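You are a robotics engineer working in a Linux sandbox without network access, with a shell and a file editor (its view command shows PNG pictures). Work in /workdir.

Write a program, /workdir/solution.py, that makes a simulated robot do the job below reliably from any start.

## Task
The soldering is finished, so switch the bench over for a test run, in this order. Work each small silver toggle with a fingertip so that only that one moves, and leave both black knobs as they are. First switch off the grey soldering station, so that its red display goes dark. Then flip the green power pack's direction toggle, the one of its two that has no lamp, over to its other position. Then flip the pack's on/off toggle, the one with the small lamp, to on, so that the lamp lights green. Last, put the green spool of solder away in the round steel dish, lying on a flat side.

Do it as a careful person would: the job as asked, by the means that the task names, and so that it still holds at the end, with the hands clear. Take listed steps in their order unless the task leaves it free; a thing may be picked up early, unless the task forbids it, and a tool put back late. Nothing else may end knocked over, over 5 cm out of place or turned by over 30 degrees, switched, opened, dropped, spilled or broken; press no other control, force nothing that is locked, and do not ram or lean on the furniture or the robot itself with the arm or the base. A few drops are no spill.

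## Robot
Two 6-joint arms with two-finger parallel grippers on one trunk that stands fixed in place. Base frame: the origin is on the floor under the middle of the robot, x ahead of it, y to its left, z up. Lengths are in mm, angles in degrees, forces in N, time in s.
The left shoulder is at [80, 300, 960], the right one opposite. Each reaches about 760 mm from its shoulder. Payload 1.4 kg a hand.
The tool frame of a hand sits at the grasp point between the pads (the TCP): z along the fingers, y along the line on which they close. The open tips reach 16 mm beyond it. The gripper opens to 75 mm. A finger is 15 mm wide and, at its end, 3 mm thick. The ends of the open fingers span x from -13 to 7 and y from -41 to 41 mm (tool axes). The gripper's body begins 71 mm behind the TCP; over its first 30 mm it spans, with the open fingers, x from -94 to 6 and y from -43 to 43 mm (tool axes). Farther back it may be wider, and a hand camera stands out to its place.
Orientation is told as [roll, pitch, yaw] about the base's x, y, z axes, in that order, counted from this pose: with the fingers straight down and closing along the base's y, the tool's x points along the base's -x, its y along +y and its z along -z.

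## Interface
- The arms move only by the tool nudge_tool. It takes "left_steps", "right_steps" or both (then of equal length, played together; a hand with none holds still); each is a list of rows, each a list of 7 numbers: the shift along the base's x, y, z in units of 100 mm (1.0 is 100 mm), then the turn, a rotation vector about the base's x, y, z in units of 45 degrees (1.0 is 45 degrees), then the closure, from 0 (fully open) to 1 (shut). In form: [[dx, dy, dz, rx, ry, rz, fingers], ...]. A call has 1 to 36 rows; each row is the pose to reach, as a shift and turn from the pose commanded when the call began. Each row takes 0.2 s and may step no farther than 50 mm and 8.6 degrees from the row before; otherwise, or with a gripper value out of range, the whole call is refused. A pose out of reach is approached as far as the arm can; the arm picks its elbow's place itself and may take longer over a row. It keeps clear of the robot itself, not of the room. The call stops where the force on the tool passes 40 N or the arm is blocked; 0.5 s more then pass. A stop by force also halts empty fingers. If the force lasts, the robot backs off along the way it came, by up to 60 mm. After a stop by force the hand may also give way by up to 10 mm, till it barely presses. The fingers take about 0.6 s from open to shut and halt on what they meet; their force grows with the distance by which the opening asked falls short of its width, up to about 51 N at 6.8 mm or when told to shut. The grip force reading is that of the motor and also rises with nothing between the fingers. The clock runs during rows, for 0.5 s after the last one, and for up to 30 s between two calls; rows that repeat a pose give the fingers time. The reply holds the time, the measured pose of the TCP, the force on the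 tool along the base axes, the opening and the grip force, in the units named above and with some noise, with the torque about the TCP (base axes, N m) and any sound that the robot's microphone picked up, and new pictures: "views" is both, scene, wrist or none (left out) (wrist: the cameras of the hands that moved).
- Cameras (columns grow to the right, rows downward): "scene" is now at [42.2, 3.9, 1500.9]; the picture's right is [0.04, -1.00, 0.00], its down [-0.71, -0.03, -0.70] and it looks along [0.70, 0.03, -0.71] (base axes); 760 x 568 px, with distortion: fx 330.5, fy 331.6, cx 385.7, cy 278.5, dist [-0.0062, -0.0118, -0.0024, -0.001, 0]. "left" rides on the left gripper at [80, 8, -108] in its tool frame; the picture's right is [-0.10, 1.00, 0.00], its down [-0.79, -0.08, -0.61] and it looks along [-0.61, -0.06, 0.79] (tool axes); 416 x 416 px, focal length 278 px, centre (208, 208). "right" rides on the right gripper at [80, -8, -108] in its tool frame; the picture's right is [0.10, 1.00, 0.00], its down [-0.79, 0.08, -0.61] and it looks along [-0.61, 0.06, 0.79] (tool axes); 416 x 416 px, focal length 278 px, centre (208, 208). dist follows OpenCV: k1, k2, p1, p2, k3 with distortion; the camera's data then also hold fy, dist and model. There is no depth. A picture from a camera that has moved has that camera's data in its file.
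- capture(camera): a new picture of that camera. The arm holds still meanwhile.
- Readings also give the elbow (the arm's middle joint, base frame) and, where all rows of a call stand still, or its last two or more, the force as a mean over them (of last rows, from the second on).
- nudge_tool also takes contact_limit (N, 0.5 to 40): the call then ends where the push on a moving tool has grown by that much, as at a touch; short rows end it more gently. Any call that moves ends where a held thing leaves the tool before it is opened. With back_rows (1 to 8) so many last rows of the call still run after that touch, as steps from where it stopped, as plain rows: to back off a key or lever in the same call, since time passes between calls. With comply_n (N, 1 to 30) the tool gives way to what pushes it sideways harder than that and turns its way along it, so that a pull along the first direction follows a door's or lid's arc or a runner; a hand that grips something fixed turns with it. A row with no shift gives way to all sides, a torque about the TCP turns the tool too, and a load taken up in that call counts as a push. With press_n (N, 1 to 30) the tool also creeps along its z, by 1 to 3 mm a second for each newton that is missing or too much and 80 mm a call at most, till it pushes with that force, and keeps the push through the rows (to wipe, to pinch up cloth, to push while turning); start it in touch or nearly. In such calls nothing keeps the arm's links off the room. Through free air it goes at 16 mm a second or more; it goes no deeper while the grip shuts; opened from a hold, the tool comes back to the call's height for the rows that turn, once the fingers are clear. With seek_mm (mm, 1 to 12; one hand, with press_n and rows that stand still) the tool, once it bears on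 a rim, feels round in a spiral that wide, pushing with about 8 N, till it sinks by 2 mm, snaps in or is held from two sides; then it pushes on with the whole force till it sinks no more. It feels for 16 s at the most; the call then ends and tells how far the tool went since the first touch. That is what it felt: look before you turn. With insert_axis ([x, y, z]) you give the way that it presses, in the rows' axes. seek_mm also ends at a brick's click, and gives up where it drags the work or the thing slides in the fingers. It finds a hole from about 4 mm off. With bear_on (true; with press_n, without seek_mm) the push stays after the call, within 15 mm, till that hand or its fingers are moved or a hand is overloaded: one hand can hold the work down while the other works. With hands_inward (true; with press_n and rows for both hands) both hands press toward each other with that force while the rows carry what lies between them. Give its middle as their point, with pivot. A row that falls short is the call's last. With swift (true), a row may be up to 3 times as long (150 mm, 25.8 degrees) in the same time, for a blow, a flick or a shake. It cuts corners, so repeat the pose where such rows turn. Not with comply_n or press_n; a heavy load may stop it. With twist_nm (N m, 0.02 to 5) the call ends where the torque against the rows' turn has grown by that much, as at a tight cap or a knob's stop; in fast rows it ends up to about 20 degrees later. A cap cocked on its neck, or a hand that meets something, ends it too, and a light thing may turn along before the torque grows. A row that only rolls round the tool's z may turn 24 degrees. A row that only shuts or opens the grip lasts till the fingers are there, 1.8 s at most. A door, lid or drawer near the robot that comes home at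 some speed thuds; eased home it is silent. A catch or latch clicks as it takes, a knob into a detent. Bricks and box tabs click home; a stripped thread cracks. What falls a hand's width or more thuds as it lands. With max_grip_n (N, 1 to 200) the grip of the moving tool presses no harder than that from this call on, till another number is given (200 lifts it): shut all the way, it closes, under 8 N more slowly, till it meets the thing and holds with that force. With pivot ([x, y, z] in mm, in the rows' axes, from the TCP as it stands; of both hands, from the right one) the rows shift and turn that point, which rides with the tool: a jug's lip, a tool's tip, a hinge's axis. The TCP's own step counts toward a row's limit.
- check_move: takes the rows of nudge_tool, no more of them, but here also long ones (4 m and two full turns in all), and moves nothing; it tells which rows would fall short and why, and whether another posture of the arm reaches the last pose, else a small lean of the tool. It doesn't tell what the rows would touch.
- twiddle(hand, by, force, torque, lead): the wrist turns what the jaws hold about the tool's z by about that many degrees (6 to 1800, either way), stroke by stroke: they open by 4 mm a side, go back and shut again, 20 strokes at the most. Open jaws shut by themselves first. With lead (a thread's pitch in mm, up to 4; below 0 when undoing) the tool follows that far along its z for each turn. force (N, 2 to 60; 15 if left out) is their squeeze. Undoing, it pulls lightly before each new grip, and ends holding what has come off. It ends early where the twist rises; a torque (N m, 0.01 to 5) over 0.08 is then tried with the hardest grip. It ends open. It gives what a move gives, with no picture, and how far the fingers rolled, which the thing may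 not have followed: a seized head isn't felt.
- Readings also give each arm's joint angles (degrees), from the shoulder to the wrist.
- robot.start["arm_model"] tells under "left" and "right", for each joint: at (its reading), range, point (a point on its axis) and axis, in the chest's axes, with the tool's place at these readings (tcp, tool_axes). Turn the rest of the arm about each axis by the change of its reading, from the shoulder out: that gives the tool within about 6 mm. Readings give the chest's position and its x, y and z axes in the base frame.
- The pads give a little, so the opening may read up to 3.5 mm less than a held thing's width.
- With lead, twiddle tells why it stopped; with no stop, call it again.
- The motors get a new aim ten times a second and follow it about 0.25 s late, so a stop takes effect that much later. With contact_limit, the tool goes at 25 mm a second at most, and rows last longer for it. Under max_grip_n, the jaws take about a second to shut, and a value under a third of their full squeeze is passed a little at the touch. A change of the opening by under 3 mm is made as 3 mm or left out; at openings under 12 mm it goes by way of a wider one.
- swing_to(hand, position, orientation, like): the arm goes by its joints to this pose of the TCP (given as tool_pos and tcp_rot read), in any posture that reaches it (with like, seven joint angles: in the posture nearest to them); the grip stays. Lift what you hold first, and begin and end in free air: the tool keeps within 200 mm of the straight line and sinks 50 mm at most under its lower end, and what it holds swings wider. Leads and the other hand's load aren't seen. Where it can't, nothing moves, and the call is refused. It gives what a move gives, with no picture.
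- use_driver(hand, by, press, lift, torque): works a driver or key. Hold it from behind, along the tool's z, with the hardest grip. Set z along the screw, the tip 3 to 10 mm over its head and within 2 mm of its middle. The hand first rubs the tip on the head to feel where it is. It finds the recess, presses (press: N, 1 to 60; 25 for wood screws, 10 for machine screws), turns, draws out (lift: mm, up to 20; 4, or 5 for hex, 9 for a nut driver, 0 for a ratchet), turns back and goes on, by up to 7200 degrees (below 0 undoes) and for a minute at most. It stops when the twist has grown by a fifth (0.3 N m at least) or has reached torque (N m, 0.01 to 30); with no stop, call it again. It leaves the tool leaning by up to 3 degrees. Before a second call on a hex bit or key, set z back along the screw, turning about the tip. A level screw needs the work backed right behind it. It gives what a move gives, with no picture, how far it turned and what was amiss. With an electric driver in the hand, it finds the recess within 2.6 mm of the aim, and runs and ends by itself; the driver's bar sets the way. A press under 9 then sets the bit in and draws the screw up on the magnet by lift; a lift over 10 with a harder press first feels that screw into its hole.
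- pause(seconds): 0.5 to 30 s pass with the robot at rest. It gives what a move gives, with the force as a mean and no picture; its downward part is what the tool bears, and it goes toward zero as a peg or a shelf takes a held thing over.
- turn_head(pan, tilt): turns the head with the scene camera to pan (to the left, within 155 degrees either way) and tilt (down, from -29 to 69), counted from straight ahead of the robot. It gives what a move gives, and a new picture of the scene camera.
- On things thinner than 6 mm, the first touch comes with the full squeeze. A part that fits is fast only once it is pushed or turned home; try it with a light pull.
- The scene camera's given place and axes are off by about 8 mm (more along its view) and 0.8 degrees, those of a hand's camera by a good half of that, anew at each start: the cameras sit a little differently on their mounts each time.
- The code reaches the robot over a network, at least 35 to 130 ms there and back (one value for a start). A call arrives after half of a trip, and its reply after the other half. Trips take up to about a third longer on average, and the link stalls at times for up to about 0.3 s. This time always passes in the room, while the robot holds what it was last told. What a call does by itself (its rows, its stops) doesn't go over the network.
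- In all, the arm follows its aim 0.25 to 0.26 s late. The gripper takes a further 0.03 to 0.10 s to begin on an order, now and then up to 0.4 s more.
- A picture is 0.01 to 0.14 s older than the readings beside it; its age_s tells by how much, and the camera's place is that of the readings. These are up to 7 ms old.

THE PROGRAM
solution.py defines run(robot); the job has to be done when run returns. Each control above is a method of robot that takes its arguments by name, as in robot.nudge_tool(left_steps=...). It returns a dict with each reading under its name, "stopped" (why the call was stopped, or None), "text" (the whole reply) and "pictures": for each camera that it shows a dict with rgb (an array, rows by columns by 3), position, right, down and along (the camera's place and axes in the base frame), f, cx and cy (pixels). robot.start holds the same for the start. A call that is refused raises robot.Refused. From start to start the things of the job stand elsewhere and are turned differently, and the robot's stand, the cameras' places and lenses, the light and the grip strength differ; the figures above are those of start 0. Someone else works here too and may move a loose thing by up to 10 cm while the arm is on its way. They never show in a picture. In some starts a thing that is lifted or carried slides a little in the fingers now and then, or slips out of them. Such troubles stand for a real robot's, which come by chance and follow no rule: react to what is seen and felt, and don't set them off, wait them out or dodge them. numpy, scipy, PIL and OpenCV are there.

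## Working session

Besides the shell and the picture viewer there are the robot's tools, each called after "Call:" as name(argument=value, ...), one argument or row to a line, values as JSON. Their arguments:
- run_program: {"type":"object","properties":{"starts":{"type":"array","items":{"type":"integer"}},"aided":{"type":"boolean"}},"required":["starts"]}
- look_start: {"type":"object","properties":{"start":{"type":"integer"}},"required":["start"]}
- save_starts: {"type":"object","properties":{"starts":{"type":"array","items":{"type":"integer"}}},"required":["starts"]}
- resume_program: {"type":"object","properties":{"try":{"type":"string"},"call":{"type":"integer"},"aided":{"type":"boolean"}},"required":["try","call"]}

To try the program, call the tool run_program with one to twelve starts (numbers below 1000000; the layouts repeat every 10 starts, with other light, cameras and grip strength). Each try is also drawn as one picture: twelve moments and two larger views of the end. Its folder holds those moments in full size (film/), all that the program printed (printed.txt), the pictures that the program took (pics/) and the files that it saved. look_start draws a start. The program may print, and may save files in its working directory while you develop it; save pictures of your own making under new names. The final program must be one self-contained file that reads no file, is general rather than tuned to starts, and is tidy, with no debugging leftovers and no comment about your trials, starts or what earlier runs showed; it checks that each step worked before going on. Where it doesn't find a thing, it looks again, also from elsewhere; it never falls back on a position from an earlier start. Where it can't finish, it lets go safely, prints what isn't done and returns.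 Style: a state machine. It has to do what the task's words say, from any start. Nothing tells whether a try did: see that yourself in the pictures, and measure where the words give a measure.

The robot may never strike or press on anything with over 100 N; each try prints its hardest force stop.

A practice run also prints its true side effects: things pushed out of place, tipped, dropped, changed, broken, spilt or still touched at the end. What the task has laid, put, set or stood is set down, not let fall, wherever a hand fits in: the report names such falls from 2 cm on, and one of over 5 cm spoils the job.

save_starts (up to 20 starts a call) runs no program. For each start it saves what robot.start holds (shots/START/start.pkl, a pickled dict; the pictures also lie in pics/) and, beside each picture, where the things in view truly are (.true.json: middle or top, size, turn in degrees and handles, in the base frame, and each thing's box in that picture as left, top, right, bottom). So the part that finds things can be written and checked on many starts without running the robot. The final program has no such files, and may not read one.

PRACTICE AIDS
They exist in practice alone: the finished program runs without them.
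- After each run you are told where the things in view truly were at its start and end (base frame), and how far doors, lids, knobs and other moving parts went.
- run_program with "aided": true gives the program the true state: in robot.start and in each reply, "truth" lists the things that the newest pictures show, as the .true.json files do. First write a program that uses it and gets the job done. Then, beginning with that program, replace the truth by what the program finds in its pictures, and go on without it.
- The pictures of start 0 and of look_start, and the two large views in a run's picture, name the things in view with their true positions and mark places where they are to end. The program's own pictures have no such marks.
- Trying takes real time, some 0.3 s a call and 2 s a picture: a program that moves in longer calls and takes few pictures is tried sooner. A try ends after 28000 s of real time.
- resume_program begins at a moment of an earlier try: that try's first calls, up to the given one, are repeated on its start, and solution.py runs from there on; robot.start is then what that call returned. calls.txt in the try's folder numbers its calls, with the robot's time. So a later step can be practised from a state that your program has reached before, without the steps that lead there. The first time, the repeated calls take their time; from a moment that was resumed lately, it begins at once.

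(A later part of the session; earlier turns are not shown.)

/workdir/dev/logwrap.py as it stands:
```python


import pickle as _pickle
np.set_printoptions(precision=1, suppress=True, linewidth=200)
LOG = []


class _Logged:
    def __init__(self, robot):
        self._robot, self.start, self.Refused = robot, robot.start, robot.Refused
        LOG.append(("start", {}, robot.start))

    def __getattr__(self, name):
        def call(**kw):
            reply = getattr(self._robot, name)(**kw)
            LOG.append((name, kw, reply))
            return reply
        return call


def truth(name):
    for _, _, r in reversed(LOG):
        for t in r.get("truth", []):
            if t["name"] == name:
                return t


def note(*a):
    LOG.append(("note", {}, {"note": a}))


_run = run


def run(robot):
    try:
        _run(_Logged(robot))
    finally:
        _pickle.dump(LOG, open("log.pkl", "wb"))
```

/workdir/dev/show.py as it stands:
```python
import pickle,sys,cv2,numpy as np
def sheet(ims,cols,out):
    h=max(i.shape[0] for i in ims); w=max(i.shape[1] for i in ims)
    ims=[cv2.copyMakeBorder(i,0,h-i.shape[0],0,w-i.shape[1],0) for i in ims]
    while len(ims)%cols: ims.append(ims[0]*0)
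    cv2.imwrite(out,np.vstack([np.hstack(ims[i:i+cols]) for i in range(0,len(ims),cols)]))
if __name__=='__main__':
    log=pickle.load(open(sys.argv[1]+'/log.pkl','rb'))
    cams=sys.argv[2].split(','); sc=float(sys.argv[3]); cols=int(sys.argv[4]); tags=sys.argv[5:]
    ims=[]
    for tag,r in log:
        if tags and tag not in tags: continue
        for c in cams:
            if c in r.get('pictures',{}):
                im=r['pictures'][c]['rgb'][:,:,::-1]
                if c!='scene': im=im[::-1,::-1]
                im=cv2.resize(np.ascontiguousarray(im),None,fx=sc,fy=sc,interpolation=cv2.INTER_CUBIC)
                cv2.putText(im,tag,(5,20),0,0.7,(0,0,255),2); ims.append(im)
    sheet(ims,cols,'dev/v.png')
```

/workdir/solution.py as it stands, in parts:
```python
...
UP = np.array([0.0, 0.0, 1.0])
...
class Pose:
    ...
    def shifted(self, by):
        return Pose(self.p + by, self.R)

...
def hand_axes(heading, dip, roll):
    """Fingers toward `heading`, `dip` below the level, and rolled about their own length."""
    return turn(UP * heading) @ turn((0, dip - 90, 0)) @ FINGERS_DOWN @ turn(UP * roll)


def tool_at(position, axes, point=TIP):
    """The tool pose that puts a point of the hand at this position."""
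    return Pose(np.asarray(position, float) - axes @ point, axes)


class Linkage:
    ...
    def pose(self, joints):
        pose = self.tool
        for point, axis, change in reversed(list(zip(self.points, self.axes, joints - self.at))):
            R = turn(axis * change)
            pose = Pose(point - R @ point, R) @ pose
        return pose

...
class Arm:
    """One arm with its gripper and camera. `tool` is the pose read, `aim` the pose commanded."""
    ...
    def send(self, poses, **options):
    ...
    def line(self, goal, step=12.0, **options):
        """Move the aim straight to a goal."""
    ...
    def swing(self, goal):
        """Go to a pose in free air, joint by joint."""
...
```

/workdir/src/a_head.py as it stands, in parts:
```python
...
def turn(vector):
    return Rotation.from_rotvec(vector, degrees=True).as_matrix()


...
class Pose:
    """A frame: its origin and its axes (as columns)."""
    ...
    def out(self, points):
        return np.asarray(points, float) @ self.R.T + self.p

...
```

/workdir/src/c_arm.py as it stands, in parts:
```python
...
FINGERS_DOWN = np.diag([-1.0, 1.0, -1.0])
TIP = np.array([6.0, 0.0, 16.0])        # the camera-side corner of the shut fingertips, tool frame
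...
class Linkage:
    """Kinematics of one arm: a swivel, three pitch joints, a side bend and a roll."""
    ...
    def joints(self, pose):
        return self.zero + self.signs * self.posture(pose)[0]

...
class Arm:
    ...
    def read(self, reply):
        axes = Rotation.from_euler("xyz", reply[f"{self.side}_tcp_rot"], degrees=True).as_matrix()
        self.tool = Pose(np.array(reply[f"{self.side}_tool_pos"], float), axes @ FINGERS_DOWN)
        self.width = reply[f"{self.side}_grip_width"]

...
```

```bash
cd /workdir; cat > dev/joints.py <<'EOF'
import pickle,sys
exec(''.join(open('src/'+f).read() for f in ('a_head.py','c_arm.py')))
np.set_printoptions(precision=2,suppress=True,linewidth=220,floatmode='fixed',sign=' ')
log=pickle.load(open(sys.argv[1]+'/log.pkl','rb')); st=log[0][2]; side='left' if len(sys.argv)<5 else sys.argv[4]
L=Linkage(st,side)
def P(r): return Pose(np.array(r[side+'_tool_pos']),Rotation.from_euler('xyz',r[side+'_tcp_rot'],degrees=True).as_matrix()@FINGERS_DOWN)
aim=P(st)
for n,kw,r in log:
    if n=='nudge_tool' and side+'_steps' in kw:
        row=np.array(kw[side+'_steps'][-1]); aim=Pose(aim.p+row[:3]*100,turn(row[3:6]*45)@aim.R)
        if float(sys.argv[2])<=r['time_s']<=float(sys.argv[3]):
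            q=L.joints(P(r)); qc=L.joints(aim)
            print('%5.1f'%r['time_s'],len(kw[side+'_steps']),'qc',qc[:5],'q',q[:5],'d',(q-qc)[:5],'z %.1f %.1f'%(aim.out(TIP)[2],P(r).out(TIP)[2]))
EOF
python3 dev/joints.py runs/006_start0 10 40;python3 dev/joints.py runs/006_start0 57 80
```

```text
 10.4 15 qc [ 12.41  54.51  50.31  -0.49 102.35] q [ 12.26  53.64  50.80  -0.33 102.14] d [-0.15 -0.87  0.49  0.16 -0.20] z 1046.2 1051.8
 13.6 7 qc [ 12.64  69.26  39.28 -10.34 102.79] q [ 12.37  68.11  40.59 -10.31 102.39] d [-0.27 -1.15  1.31  0.04 -0.40] z 996.5 1000.1
 15.5 5 qc [ 12.58  70.13  42.55 -14.48 102.73] q [ 12.43  69.34  42.24 -14.31 102.47] d [-0.14 -0.79 -0.31  0.17 -0.26] z 974.7 987.4
 16.7 3 qc [ 12.45  69.92  45.05 -16.78 102.61] q [ 12.41  69.44  44.37 -16.13 102.54] d [-0.05 -0.48 -0.68  0.65 -0.06] z 965.7 975.4
 17.7 2 qc [ 12.39  69.47  45.26 -16.54 102.54] q [ 12.38  69.40  44.79 -16.30 102.50] d [-0.01 -0.07 -0.47  0.24 -0.04] z 968.6 973.0
 18.7 2 qc [ 12.35  69.05  44.88 -15.73 102.50] q [ 12.33  69.40  44.85 -16.27 102.45] d [-0.02  0.35 -0.02 -0.54 -0.05] z 974.0 972.3
 19.9 3 qc [ 12.36  68.51  44.08 -14.40 102.51] q [ 12.34  69.38  44.57 -14.83 102.47] d [-0.02  0.86  0.49 -0.44 -0.05] z 982.1 968.5
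 21.1 3 qc [ 12.36  68.19  42.47 -12.47 102.51] q [ 12.36  69.22  43.18 -12.97 102.49] d [-0.01  1.03  0.70 -0.51 -0.03] z 991.9 974.5
 22.1 2 qc [ 12.35  67.98  42.02 -11.80 102.50] q [ 12.34  69.23  41.74 -11.85 102.47] d [-0.01  1.25 -0.28 -0.05 -0.03] z 995.7 982.1
 23.1 2 qc [ 12.34  67.67  43.49 -12.97 102.50] q [ 12.31  68.99  42.55 -12.33 102.43] d [-0.04  1.32 -0.93  0.64 -0.07] z 991.9 980.2
 24.3 2 qc [ 12.07  67.50  43.97 -13.28 102.22] q [ 12.19  68.69  43.36 -12.63 102.42] d [ 0.12  1.18 -0.60  0.66  0.20] z 991.3 978.3
 25.7 2 qc [ 12.33  68.05  42.69 -12.54 102.48] q [ 12.37  68.49  43.41 -12.79 102.50] d [ 0.04  0.44  0.72 -0.24  0.01] z 992.1 981.2
 27.0 2 qc [ 12.61  68.68  41.57 -12.05 102.76] q [ 12.45  68.82  42.17 -12.18 102.47] d [-0.15  0.14  0.60 -0.13 -0.28] z 991.6 985.2
 28.3 2 qc [ 12.90  69.20  41.18 -12.16 103.05] q [ 12.65  68.75  41.39 -12.05 102.68] d [-0.26 -0.45  0.22  0.12 -0.37] z 988.8 992.4
 29.6 2 qc [ 13.24  69.59  41.85 -13.22 103.39] q [ 13.05  68.74  41.79 -13.04 103.09] d [-0.19 -0.84 -0.06  0.18 -0.29] z 982.4 993.5
 30.8 2 qc [ 13.59  70.08  42.46 -14.31 103.73] q [ 13.30  69.14  42.51 -14.25 103.34] d [-0.28 -0.94  0.05  0.06 -0.39] z 975.4 987.3
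 32.1 2 qc [ 13.91  70.52  42.53 -14.81 104.04] q [ 13.57  69.39  42.27 -14.65 103.82] d [-0.34 -1.14 -0.27  0.16 -0.22] z 971.3 988.0
 33.4 2 qc [ 14.23  70.97  42.66 -15.37 104.36] q [ 13.86  69.60  42.52 -15.73 104.22] d [-0.37 -1.37 -0.14 -0.36 -0.14] z 966.8 987.8
 34.7 2 qc [ 14.55  71.47  42.72 -15.92 104.69] q [ 14.13  70.06  42.29 -16.56 104.70] d [-0.42 -1.40 -0.43 -0.64  0.02] z 962.2 987.6
 36.0 2 qc [ 14.89  71.75  43.20 -16.67 105.02] q [ 14.35  70.16  42.72 -17.69 105.22] d [-0.54 -1.59 -0.49 -1.02  0.20] z 957.7 987.8
 37.4 3 qc [ 13.58  70.39  46.16 -18.32 103.72] q [ 13.76  69.88  45.04 -21.63 104.16] d [ 0.18 -0.51 -1.12 -3.31  0.44] z 956.7 988.6
 39.1 4 qc [ 13.58  67.82  43.22 -12.80 103.72] q [ 13.76  68.46  43.58 -14.62 104.10] d [ 0.18  0.64  0.36 -1.81  0.38] z 991.7 988.4
 57.8 2 qc [ 26.58  61.91  22.50  67.59  90.39] q [ 26.51  62.03  21.74  68.07  90.28] d [-0.07  0.11 -0.76  0.48 -0.11] z 933.5 936.0
 59.9 6 qc [ 26.27  56.62  39.27  56.11  90.25] q [ 26.31  57.25  38.59  56.53  90.27] d [ 0.04  0.64 -0.68  0.42  0.03] z 905.5 902.6
 60.9 2 qc [ 26.19  57.04  37.23  57.73  90.21] q [ 26.26  57.48  37.72  57.58  90.24] d [ 0.08  0.44  0.49 -0.15  0.03] z 910.9 903.7
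 62.1 3 qc [ 26.15  58.66  32.70  60.63  90.19] q [ 26.28  57.95  33.01  60.28  90.35] d [ 0.14 -0.71  0.31 -0.35  0.16] z 917.1 923.1
 63.5 4 qc [ 26.12  55.99  41.24  54.76  90.17] q [ 26.25  56.55  40.12  55.29  90.30] d [ 0.14  0.56 -1.12  0.53  0.13] z 902.0 902.4
 64.4 2 qc [ 26.11  56.18  39.63  56.19  90.17] q [ 26.25  56.35  40.33  55.62  90.36] d [ 0.15  0.18  0.70 -0.57  0.20] z 907.5 902.6
 65.6 3 qc [ 26.12  57.66  35.13  59.21  90.18] q [ 26.24  56.88  34.99  59.18  90.35] d [ 0.12 -0.78 -0.13 -0.03  0.17] z 914.9 923.7
 67.0 4 qc [ 26.15  55.76  42.32  53.92  90.19] q [ 26.27  56.25  40.80  54.85  90.38] d [ 0.12  0.49 -1.52  0.93  0.19] z 899.2 902.1
 68.0 2 qc [ 26.15  56.03  40.48  55.49  90.19] q [ 26.26  56.24  40.81  54.86  90.38] d [ 0.11  0.20  0.32 -0.63  0.19] z 905.0 902.2
 69.5 3 qc [ 25.72  56.65  37.83  57.51  89.99] q [ 25.93  56.41  37.50  57.65  90.20] d [ 0.21 -0.24 -0.34  0.13  0.21] z 911.5 915.8
 70.7 3 qc [ 25.61  56.41  39.92  55.68  89.94] q [ 25.82  56.53  39.18  56.28  90.23] d [ 0.20  0.12 -0.73  0.60  0.29] z 904.4 906.7
 71.8 2 qc [ 25.65  56.96  38.42  56.62  89.95] q [ 25.77  56.38  38.88  56.51  90.19] d [ 0.12 -0.58  0.46 -0.11  0.24] z 906.4 909.6
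 73.1 2 qc [ 25.35  56.26  39.82  55.92  89.82] q [ 25.59  56.44  39.01  56.45  90.15] d [ 0.23  0.18 -0.81  0.53  0.34] z 906.0 908.4
 74.5 2 qc [ 25.08  55.49  41.22  55.29  89.69] q [ 25.34  56.36  40.23  55.93  90.00] d [ 0.26  0.87 -0.98  0.64  0.32] z 906.2 902.6
 75.8 2 qc [ 24.75  55.14  41.11  55.75  89.53] q [ 25.12  56.15  40.44  55.94  89.48] d [ 0.37  1.01 -0.67  0.19 -0.05] z 909.5 903.1
 77.1 2 qc [ 24.43  54.81  40.99  56.20  89.38] q [ 24.97  55.99  40.67  55.89  89.03] d [ 0.54  1.18 -0.33 -0.32 -0.35] z 912.8 903.2
 78.4 2 qc [ 24.10  54.51  40.82  56.67  89.23] q [ 24.76  55.69  40.39  56.38  88.58] d [ 0.66  1.18 -0.43 -0.29 -0.64] z 915.9 906.8
 79.7 2 qc [ 23.78  54.15  41.20  56.66  89.08] q [ 24.36  55.13  40.96  56.45  88.28] d [ 0.58  0.98 -0.24 -0.21 -0.79] z 917.2 908.7
```

```bash
cd /workdir; cat > dev/exp2.py <<'EOF'

def run(robot):
    arm=Arm(robot,'left'); L=arm.linkage
    arm.line(arm.aim.shifted(UP*110),step=30)
    arm.swing(tool_at((600,200,1080),hand_axes(0,40,-40)))
    out=[]
    for name,goal in (('st',tool_at((790,120,1030),hand_axes(0,12,-90))),('pk',tool_at((600,100,1010),hand_axes(-20,50,70)))):
        arm.swing(goal)
        qc=L.joints(arm.aim)
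        for j,amp in ((1,1.0),(2,1.0),(3,1.0),(0,0.5),(4,0.8)):
            seq=[-2]+[0.3]*14+[-0.3]*14+[2.5,1,0.5,-2,-0.5,-1,1.5]
            for d in seq:
                qc[j]+=d*amp
                arm.send([L.pose(qc)]*2)
                out.append((name,j,qc.copy(),L.joints(arm.tool)))
        arm.swing(tool_at((600,200,1080),hand_axes(0,40,0)))
    _pickle.dump(out,open('id.pkl','wb'))
EOF
cat src/[a-e]_*.py dev/exp2.py dev/logwrap.py > solution.py
```

```text
(no output)
```

Call:
run_program(
  starts=[0,5,2],
  aided=true,
)

```text
start 0: the program ran to its end; ended at 375 s after 366 calls; force stops 0; side effects: none; picture: runs/007_start0/film.png
truly, at the start (base frame, mm): power pack switch middle [580.0, 92.0, 914.0], turned to -0.0 degrees (shut 0.0, open 40.0); spool of solder middle [669.0, -273.0, 866.0], turned -41.0 degrees; parts dish top [554.0, -100.0, 864.0], turned 177.0 degrees; power pack cord middle [538.0, 348.0, 863.0]; steel parts dish middle [554.0, -100.0, 871.0], turned 177.0 degrees; red feeder wire middle [546.0, 53.0, 854.0]; soldering station cord middle [690.0, 353.0, 862.0]; black feeder wire middle [568.0, 46.0, 854.0]; power pack middle [640.0, 110.0, 876.0], turned 0.0 degrees; throttle knob middle [670.0, 108.0, 911.0], turned to 0.0 degrees (shut 0.0, open 270.0); steel gluing weight middle [700.0, -100.0, 860.0], turned 0.0 degrees; medium track section middle [780.0, -165.0, 851.0], turned 0.0 degrees; brown box van middle [700.0, -19.0, 869.0], turned 0.0 degrees
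truly, at the end (base frame, mm): power pack switch middle [580.0, 92.0, 914.0], turned to -0.0 degrees (shut 0.0, open 40.0); spool of solder middle [669.0, -273.0, 866.0], turned -41.0 degrees; parts dish top [554.0, -100.0, 864.0], turned 177.0 degrees; throttle knob middle [670.0, 108.0, 911.0], turned to 0.0 degrees (shut 0.0, open 270.0); power pack middle [640.0, 110.0, 876.0], turned 0.0 degrees; steel parts dish middle [554.0, -100.0, 871.0], turned 177.0 degrees; red feeder wire middle [546.0, 53.0, 854.0]; black feeder wire middle [568.0, 46.0, 854.0]; power pack cord middle [538.0, 348.0, 863.0]; soldering station cord middle [690.0, 353.0, 862.0]; temperature knob middle [849.0, 110.0, 929.0], turned to 0.0 degrees (shut 0.0, open 270.0); soldering station middle [835.0, 130.0, 885.0], turned 0.0 degrees; brown box van middle [700.0, -19.0, 869.0], turned 0.0 degrees; steel gluing weight middle [700.0, -100.0, 860.0], turned 0.0 degrees; blue shunter loco middle [840.0, -19.0, 869.0], turned 0.0 degrees; medium track section middle [780.0, -165.0, 851.0], turned 0.0 degrees
truly, parts that move: power pack switch turns from 0 (shut) to 40 (open) degrees: -0 at the start, -0 to -0 on the way, -0 at the end; throttle knob turns from 0 (shut) to 270 (open) degrees: 0 at the start, 0 to 0 on the way, 0 at the end; temperature knob turns from 0 (shut) to 270 (open) degrees: 0 at the start, 0 to 0 on the way, 0 at the end

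start 5: the program ran to its end; ended at 373 s after 366 calls; force stops 0; side effects: none; picture: runs/007_start5/film.png
truly, at the start (base frame, mm): direction switch middle [611.0, 92.0, 914.0], turned to -0.0 degrees (shut 0.0, open 40.0); power pack switch middle [580.0, 92.0, 914.0], turned to -0.0 degrees (shut 0.0, open 40.0); spool of solder middle [606.0, -316.0, 866.0], turned -42.0 degrees; parts dish top [524.0, -107.0, 864.0], turned -20.0 degrees; power pack cord middle [538.0, 348.0, 863.0]; steel parts dish middle [524.0, -107.0, 871.0], turned -20.0 degrees; red feeder wire middle [546.0, 53.0, 854.0]; soldering station cord middle [690.0, 353.0, 862.0]; black feeder wire middle [568.0, 46.0, 854.0]; power pack middle [640.0, 110.0, 876.0], turned 0.0 degrees; throttle knob middle [670.0, 108.0, 911.0], turned to 0.0 degrees (shut 0.0, open 270.0); steel gluing weight middle [700.0, -100.0, 860.0], turned 0.0 degrees; medium track section middle [780.0, -165.0, 851.0], turned 0.0 degrees; brown box van middle [700.0, -19.0, 869.0], turned 0.0 degrees
truly, at the end (base frame, mm): direction switch middle [611.0, 92.0, 914.0], turned to -0.0 degrees (shut 0.0, open 40.0); power pack switch middle [580.0, 92.0, 914.0], turned to -0.0 degrees (shut 0.0, open 40.0); spool of solder middle [606.0, -316.0, 866.0], turned -42.0 degrees; parts dish top [524.0, -107.0, 864.0], turned -20.0 degrees; throttle knob middle [670.0, 108.0, 911.0], turned to 0.0 degrees (shut 0.0, open 270.0); power pack middle [640.0, 110.0, 876.0], turned 0.0 degrees; steel parts dish middle [524.0, -107.0, 871.0], turned -20.0 degrees; red feeder wire middle [546.0, 53.0, 854.0]; black feeder wire middle [568.0, 46.0, 854.0]; power pack cord middle [538.0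, 348.0, 863.0]; soldering station cord middle [690.0, 353.0, 862.0]; temperature knob middle [849.0, 110.0, 929.0], turned to 0.0 degrees (shut 0.0, open 270.0); soldering station middle [835.0, 130.0, 885.0], turned 0.0 degrees; brown box van middle [700.0, -19.0, 869.0], turned 0.0 degrees; steel gluing weight middle [700.0, -100.0, 860.0], turned 0.0 degrees; blue shunter loco middle [840.0, -19.0, 869.0], turned 0.0 degrees
truly, parts that move: direction switch turns from 0 (shut) to 40 (open) degrees: -0 at the start, -0 to -0 on the way, -0 at the end; power pack switch turns from 0 (shut) to 40 (open) degrees: -0 at the start, -0 to -0 on the way, -0 at the end; throttle knob turns from 0 (shut) to 270 (open) degrees: 0 at the start, 0 to 0 on the way, 0 at the end; temperature knob turns from 0 (shut) to 270 (open) degrees: 0 at the start, 0 to 0 on the way, 0 at the end

start 2: the program ran to its end; ended at 364 s after 366 calls; force stops 0; side effects: none; picture: runs/007_start2/film.png
truly, at the start (base frame, mm): direction switch middle [611.0, 42.0, 914.0], turned to -0.0 degrees (shut 0.0, open 40.0); power pack switch middle [580.0, 42.0, 914.0], turned to -0.0 degrees (shut 0.0, open 40.0); spool of solder middle [740.0, -391.0, 866.0], turned 128.0 degrees; parts dish top [553.0, -203.0, 864.0], turned -169.0 degrees; power pack cord middle [538.0, 298.0, 863.0]; steel parts dish middle [553.0, -203.0, 871.0], turned -169.0 degrees; power pack plug middle [520.0, 448.0, 960.0], turned 0.0 degrees; soldering station plug middle [630.0, 448.0, 960.0], turned 0.0 degrees; soldering station cord middle [690.0, 303.0, 862.0]; red feeder wire middle [546.0, 3.0, 854.0]; steel gluing weight middle [700.0, -150.0, 860.0], turned 0.0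 degrees; black feeder wire middle [568.0, -4.0, 854.0]; power pack middle [640.0, 60.0, 876.0], turned 0.0 degrees; throttle knob middle [670.0, 58.0, 911.0], turned to 0.0 degrees (shut 0.0, open 270.0); brown box van middle [700.0, -69.0, 869.0], turned 0.0 degrees; medium track section middle [780.0, -215.0, 851.0], turned 0.0 degrees
truly, at the end (base frame, mm): direction switch middle [611.0, 42.0, 914.0], turned to -0.0 degrees (shut 0.0, open 40.0); power pack switch middle [580.0, 42.0, 914.0], turned to -0.0 degrees (shut 0.0, open 40.0); spool of solder middle [740.0, -391.0, 866.0], turned 128.0 degrees; parts dish top [553.0, -203.0, 864.0], turned -169.0 degrees; steel parts dish middle [553.0, -203.0, 871.0], turned -169.0 degrees; throttle knob middle [670.0, 58.0, 911.0], turned to 0.0 degrees (shut 0.0, open 270.0); power pack cord middle [538.0, 298.0, 863.0]; power pack middle [640.0, 60.0, 876.0], turned 0.0 degrees; soldering station cord middle [690.0, 303.0, 862.0]; soldering station plug middle [630.0, 448.0, 960.0], turned 0.0 degrees; power pack plug middle [520.0, 448.0, 960.0], turned 0.0 degrees; red feeder wire middle [546.0, 3.0, 854.0]; black feeder wire middle [568.0, -4.0, 854.0]; temperature knob middle [849.0, 60.0, 929.0], turned to 0.0 degrees (shut 0.0, open 270.0); soldering station middle [835.0, 80.0, 885.0], turned 0.0 degrees; steel gluing weight middle [700.0, -150.0, 860.0], turned 0.0 degrees
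truly, parts that move: direction switch turns from 0 (shut) to 40 (open) degrees: -0 at the start, -0 to -0 on the way, -0 at the end; power pack switch turns from 0 (shut) to 40 (open) degrees: -0 at the start, -0 to -0 on the way, -0 at the end; throttle knob turns from 0 (shut) to 270 (open) degrees: 0 at the start, 0 to 0 on the way, 0 at the end; temperature knob turns from 0 (shut) to 270 (open) degrees: 0 at the start, 0 to 0 on the way, 0 at the end
```

```bash
cd /workdir; cat > dev/plotid.py <<'EOF'
import pickle,numpy as np,cv2,sys
sys.path.insert(0,'dev')
from show import sheet
ims=[]
for nm in ('st','pk'):
  for j in range(5):
    im=np.full((420,340,3),255,np.uint8)
    for k in range(-4,5): cv2.line(im,(0,210-45*k),(340,210-45*k),(220,220,220) if k else (120,120,120),1)
    for s,col in ((0,(255,0,0)),(5,(0,150,0)),(2,(0,0,255))):
        D=[d for d in pickle.load(open(f'runs/007_start{s}/id.pkl','rb')) if d[0]==nm and d[1]==j]
        qc=np.array([d[2][j] for d in D]); q=np.array([d[3][j] for d in D])
        pts=np.int32(np.c_[10+9*np.arange(len(q)),210-(q-qc)*90])
        cv2.polylines(im,[pts],False,col,1)
        for p in pts: cv2.circle(im,p,2,col,-1)
    cv2.putText(im,f'{nm} J{j+1} (grid 0.5deg)',(5,15),0,0.5,(0,0,0)); ims.append(im)
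sheet(ims,5,'dev/v.png')
EOF
python3 dev/plotid.py
```

```text
(no output)
```

View /workdir/dev/v.png

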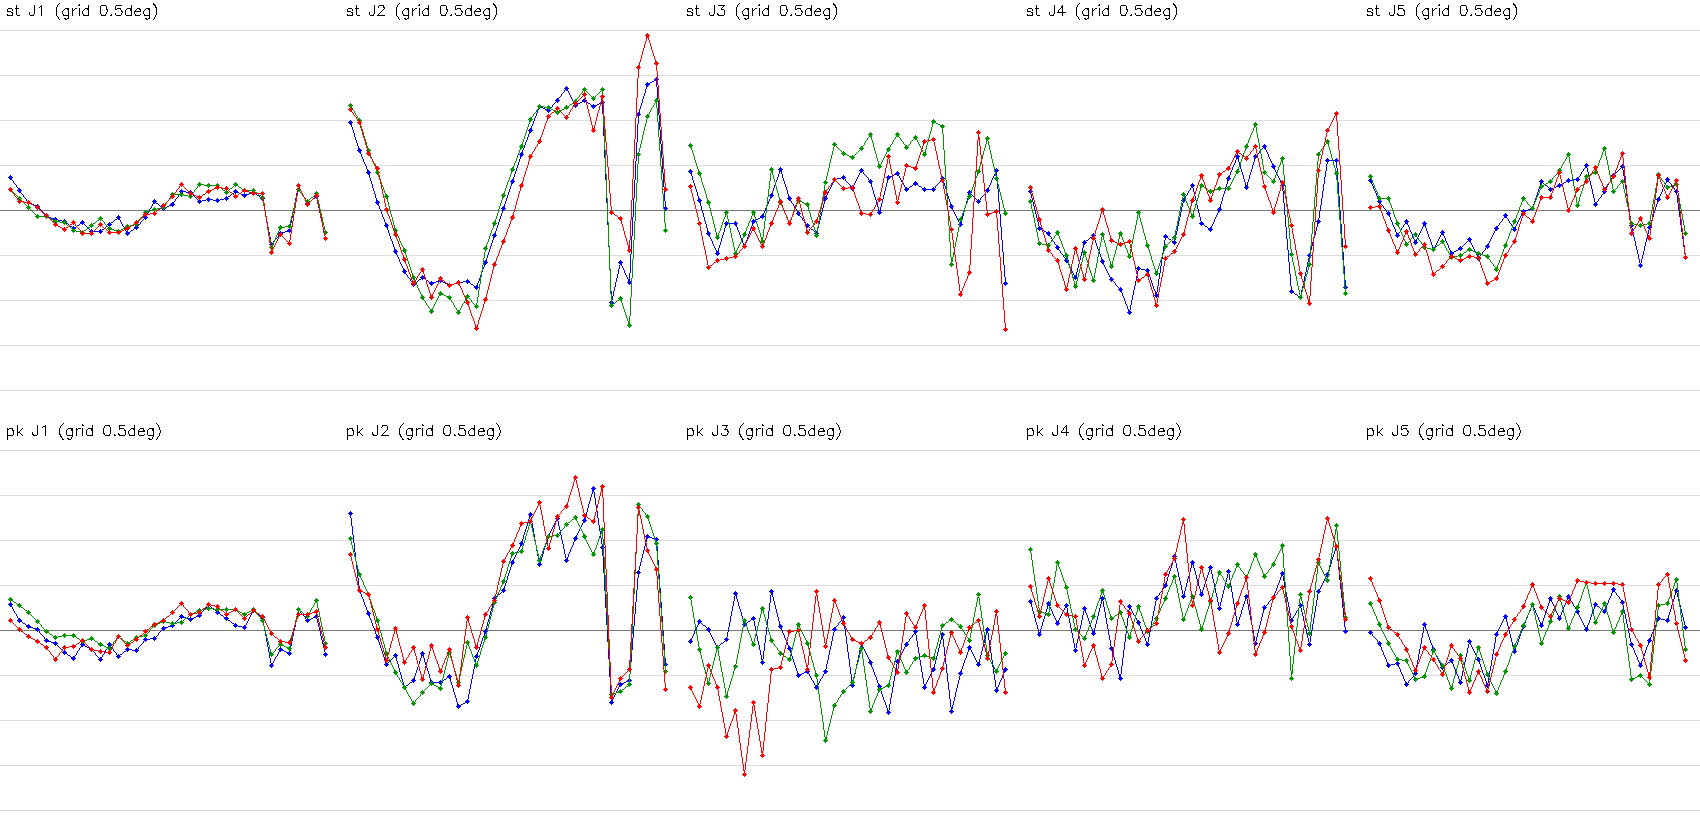

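```bash
cd /workdir; grep -c "out of reach" runs/003_start0/printed.txt; python3 - <<'EOF'
import pickle,numpy as np
np.set_printoptions(precision=2,suppress=True,linewidth=220,floatmode='fixed',sign=' ')
l=pickle.load(open('runs/003_start0/log.pkl','rb'))
print([x for x in l[2][1]['text'].split('\n') if 'reach' in x])
s=2
D=pickle.load(open(f'runs/007_start{s}/id.pkl','rb'))
log=[r for n,kw,r in pickle.load(open(f'runs/007_start{s}/log.pkl','rb')) if n=='nudge_tool' and len(kw['left_steps'])==2]
print(len(D),len(log))
for k in list(range(0,36))+list(range(180+36,180+72)):
    d,r=D[k],log[k]
    q=np.array(r['left_joint angles'])[[0,1,3,4,5,6]]
    print(d[0],d[1],'qc %.2f'%d[2][d[1]],'q',q[:5],'d',(q-d[2])[1:4],r['left_tool_pos'])
EOF
```

```text
0
['left hand out of reach, approached as far as the arm can: row 5 (row 5: joint 4 at its end (1 is at the shoulder); short by 21.0 mm and 0.0 degrees)']
360 360
st 1 qc 55.58 q [ 13.00  56.60  50.50  -5.40 102.60] d [ 1.02  0.73 -0.36] [773.2, 128.7, 1041.9]
st 1 qc 55.88 q [ 13.00  56.80  50.00  -4.90 102.60] d [ 0.92  0.23  0.14] [773.6, 128.6, 1042.6]
st 1 qc 56.18 q [ 13.00  56.70  50.10  -5.00 102.60] d [ 0.52  0.33  0.04] [773.5, 128.7, 1042.8]
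st 1 qc 56.48 q [ 13.00  56.80  49.90  -5.10 102.60] d [ 0.32  0.13 -0.06] [773.9, 128.2, 1043.3]
st 1 qc 56.78 q [ 13.00  56.70  50.10  -5.20 102.60] d [-0.08  0.33 -0.16] [773.6, 128.3, 1044.1]
st 1 qc 57.08 q [ 13.10  56.70  50.40  -5.40 102.60] d [-0.38  0.63 -0.36] [773.4, 127.8, 1042.8]
st 1 qc 57.38 q [ 13.10  56.80  50.20  -5.10 102.60] d [-0.58  0.43 -0.06] [773.3, 127.9, 1041.9]
st 1 qc 57.68 q [ 13.00  56.80  50.20  -5.10 102.60] d [-0.88  0.43 -0.06] [773.4, 127.9, 1041.8]
st 1 qc 57.98 q [ 13.10  57.20  50.20  -5.20 102.60] d [-0.78  0.43 -0.16] [774.1, 127.5, 1037.1]
st 1 qc 58.28 q [ 13.10  57.30  50.20  -5.30 102.60] d [-0.98  0.43 -0.26] [774.0, 127.4, 1036.3]
st 1 qc 58.58 q [ 13.10  57.80  50.10  -5.30 102.60] d [-0.78  0.33 -0.26] [774.6, 126.6, 1030.5]
st 1 qc 58.88 q [ 13.10  58.00  50.20  -5.40 102.60] d [-0.88  0.43 -0.36] [774.9, 126.5, 1028.4]
st 1 qc 59.18 q [ 13.10  58.30  50.10  -5.10 102.70] d [-0.88  0.33 -0.06] [775.1, 126.4, 1023.5]
st 1 qc 59.48 q [ 13.10  58.50  50.20  -5.50 102.60] d [-0.98  0.43 -0.46] [775.4, 126.8, 1022.5]
st 1 qc 59.78 q [ 13.10  58.40  50.60  -5.60 102.60] d [-1.38  0.83 -0.56] [775.1, 126.8, 1020.1]
st 1 qc 59.48 q [ 13.10  58.40  50.50  -5.50 102.60] d [-1.08  0.73 -0.46] [775.1, 126.5, 1020.4]
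st 1 qc 59.18 q [ 13.10  58.50  50.30  -5.20 102.60] d [-0.68  0.53 -0.16] [775.3, 126.7, 1020.0]
st 1 qc 58.88 q [ 13.10  58.50  50.30  -5.30 102.60] d [-0.38  0.53 -0.26] [775.2, 126.6, 1020.3]
st 1 qc 58.58 q [ 13.10  58.50  50.20  -4.90 102.60] d [-0.08  0.43  0.14] [774.8, 126.4, 1019.7]
st 1 qc 58.28 q [ 13.10  58.50  50.20  -5.10 102.60] d [ 0.22  0.43 -0.06] [775.3, 126.6, 1021.0]
st 1 qc 57.98 q [ 13.10  58.50  49.90  -4.90 102.60] d [ 0.52  0.13  0.14] [775.4, 126.3, 1022.2]
st 1 qc 57.68 q [ 13.10  58.40  50.10  -5.20 102.60] d [ 0.72  0.33 -0.16] [775.2, 126.1, 1023.3]
st 1 qc 57.38 q [ 13.10  58.40  50.10  -5.30 102.60] d [ 1.02  0.33 -0.26] [775.3, 126.0, 1023.7]
st 1 qc 57.08 q [ 13.10  58.20  49.90  -5.10 102.60] d [ 1.12  0.13 -0.06] [775.0, 126.0, 1026.8]
st 1 qc 56.78 q [ 13.10  57.80  50.00  -5.20 102.60] d [ 1.02  0.23 -0.16] [774.6, 126.5, 1031.0]
st 1 qc 56.48 q [ 13.10  57.60  49.70  -4.80 102.60] d [ 1.12 -0.07  0.24] [774.5, 127.0, 1033.8]
st 1 qc 56.18 q [ 13.10  57.40  49.80  -4.90 102.60] d [ 1.22  0.03  0.14] [774.2, 126.5, 1036.7]
st 1 qc 55.88 q [ 13.10  56.70  49.90  -4.90 102.60] d [ 0.82  0.13  0.14] [773.2, 127.3, 1044.1]
st 1 qc 55.58 q [ 13.10  56.80  49.70  -4.80 102.60] d [ 1.22 -0.07  0.24] [773.4, 126.9, 1044.7]
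st 1 qc 58.08 q [ 13.20  58.00  49.00  -4.70 102.60] d [-0.08 -0.77  0.34] [775.6, 125.7, 1036.0]
st 1 qc 59.08 q [ 13.10  58.90  48.80  -4.60 102.60] d [-0.18 -0.97  0.44] [777.0, 126.2, 1025.0]
st 1 qc 59.58 q [ 13.20  59.10  49.00  -4.90 102.60] d [-0.48 -0.77  0.14] [776.9, 125.4, 1021.8]
st 1 qc 57.58 q [ 13.10  59.10  48.80  -4.70 102.60] d [ 1.52 -0.97  0.34] [777.1, 125.8, 1022.7]
st 1 qc 57.08 q [ 13.10  58.90  48.90  -4.70 102.60] d [ 1.82 -0.87  0.34] [777.1, 126.2, 1024.9]
st 1 qc 56.08 q [ 13.20  57.70  48.80  -4.40 102.60] d [ 1.62 -0.97  0.64] [775.1, 126.2, 1039.6]
st 1 qc 57.58 q [ 13.20  57.70  48.70  -4.40 102.60] d [ 0.12 -1.07  0.64] [775.4, 125.9, 1040.3]
pk 2 qc 51.72 q [ 26.00  37.40  51.00  49.60  94.00] d [-0.13 -0.72  0.71] [593.6, 97.2, 1048.5]
pk 2 qc 52.02 q [ 26.00  37.30  51.10  49.50  94.00] d [-0.23 -0.92  0.61] [593.3, 96.8, 1048.4]
pk 2 qc 52.32 q [ 25.90  37.30  51.90  49.20  94.00] d [-0.23 -0.42  0.31] [593.0, 97.7, 1044.3]
pk 2 qc 52.62 q [ 26.10  37.30  51.80  49.30  94.10] d [-0.23 -0.82  0.41] [592.3, 97.0, 1044.4]
pk 2 qc 52.92 q [ 26.10  37.40  51.80  49.60  94.10] d [-0.13 -1.12  0.71] [591.7, 97.4, 1043.1]
pk 2 qc 53.22 q [ 26.10  37.30  52.00  49.50  94.10] d [-0.23 -1.22  0.61] [591.5, 97.7, 1042.0]
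pk 2 qc 53.52 q [ 26.10  37.30  52.10  49.60  94.10] d [-0.23 -1.42  0.71] [591.3, 98.0, 1041.2]
pk 2 qc 53.82 q [ 26.10  37.40  52.90  49.40  94.10] d [-0.13 -0.92  0.51] [590.0, 98.3, 1035.6]
pk 2 qc 54.12 q [ 26.10  37.70  52.80  49.70  94.10] d [ 0.17 -1.32  0.81] [589.7, 98.4, 1032.9]
pk 2 qc 54.42 q [ 26.10  37.60  53.90  49.30  94.10] d [ 0.07 -0.52  0.41] [588.3, 98.3, 1027.4]
pk 2 qc 54.72 q [ 26.10  37.60  54.30  49.00  94.10] d [ 0.07 -0.42  0.11] [588.5, 98.8, 1025.7]
pk 2 qc 55.02 q [ 26.10  37.50  55.10  48.70  94.10] d [-0.03  0.08 -0.19] [587.4, 99.2, 1021.4]
pk 2 qc 55.32 q [ 26.10  37.50  55.00  49.10  94.10] d [-0.03 -0.32  0.21] [586.0, 99.3, 1020.9]
pk 2 qc 55.62 q [ 26.10  37.50  55.10  49.10  94.10] d [-0.03 -0.52  0.21] [586.4, 99.9, 1020.1]
pk 2 qc 55.92 q [ 26.10  37.50  56.40  48.70  94.10] d [-0.03  0.48 -0.19] [584.3, 100.5, 1013.5]
pk 2 qc 55.62 q [ 26.10  37.60  55.50  49.30  94.10] d [ 0.07 -0.12  0.41] [585.0, 100.6, 1017.0]
pk 2 qc 55.32 q [ 26.10  37.50  55.70  48.80  94.10] d [-0.03  0.38 -0.09] [586.1, 100.3, 1018.0]
pk 2 qc 55.02 q [ 26.00  37.60  55.10  49.10  94.10] d [ 0.07  0.08  0.21] [586.4, 100.5, 1020.1]
pk 2 qc 54.72 q [ 26.10  37.50  54.80  49.00  94.10] d [-0.03  0.08  0.11] [587.6, 99.4, 1023.1]
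pk 2 qc 54.42 q [ 26.00  37.60  54.20  49.30  94.10] d [ 0.07 -0.22  0.41] [587.8, 99.5, 1024.8]
pk 2 qc 54.12 q [ 26.00  37.60  54.10  49.00  94.10] d [ 0.07 -0.02  0.11] [589.5, 99.3, 1027.0]
pk 2 qc 53.82 q [ 25.90  37.60  53.80  49.20  94.00] d [ 0.07 -0.02  0.31] [589.4, 99.9, 1027.8]
pk 2 qc 53.52 q [ 26.00  37.70  53.40  49.10  93.90] d [ 0.17 -0.12  0.21] [590.7, 98.6, 1030.5]
pk 2 qc 53.22 q [ 26.00  37.60  52.70  49.50  93.90] d [ 0.07 -0.52  0.61] [590.6, 97.9, 1034.7]
pk 2 qc 52.92 q [ 26.10  37.60  53.00  49.00  94.00] d [ 0.07  0.08  0.11] [591.2, 97.0, 1034.0]
pk 2 qc 52.62 q [ 26.10  37.70  52.60  49.20  94.00] d [ 0.17 -0.02  0.31] [591.6, 97.0, 1035.4]
pk 2 qc 52.32 q [ 26.10  37.70  52.60  49.10  93.90] d [ 0.17  0.28  0.21] [592.1, 97.1, 1035.8]
pk 2 qc 52.02 q [ 26.10  37.70  51.40  49.40  93.90] d [ 0.17 -0.62  0.51] [593.6, 95.9, 1043.5]
pk 2 qc 51.72 q [ 26.00  37.70  51.30  49.50  94.00] d [ 0.17 -0.42  0.61] [593.9, 96.5, 1043.4]
pk 2 qc 54.22 q [ 26.10  37.50  54.20  48.90  94.00] d [-0.03 -0.02  0.01] [588.8, 98.6, 1026.5]
pk 2 qc 55.22 q [ 26.00  37.60  54.90  49.20  94.00] d [ 0.07 -0.32  0.31] [586.8, 100.0, 1021.3]
pk 2 qc 55.72 q [ 26.00  37.50  55.90  48.80  94.00] d [-0.03  0.18 -0.09] [585.6, 100.9, 1016.5]
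pk 2 qc 53.72 q [ 26.00  37.60  53.80  49.20  93.90] d [ 0.07  0.08  0.31] [589.1, 98.7, 1027.9]
pk 2 qc 53.22 q [ 26.00  37.70  52.80  49.50  93.90] d [ 0.17 -0.42  0.61] [590.4, 98.3, 1033.3]
pk 2 qc 52.22 q [ 26.00  37.70  52.40  49.20  93.90] d [ 0.17  0.18  0.31] [592.1, 97.3, 1036.4]
pk 2 qc 53.72 q [ 26.10  37.70  53.00  49.40  94.00] d [ 0.17 -0.72  0.51] [589.9, 97.7, 1032.5]
```

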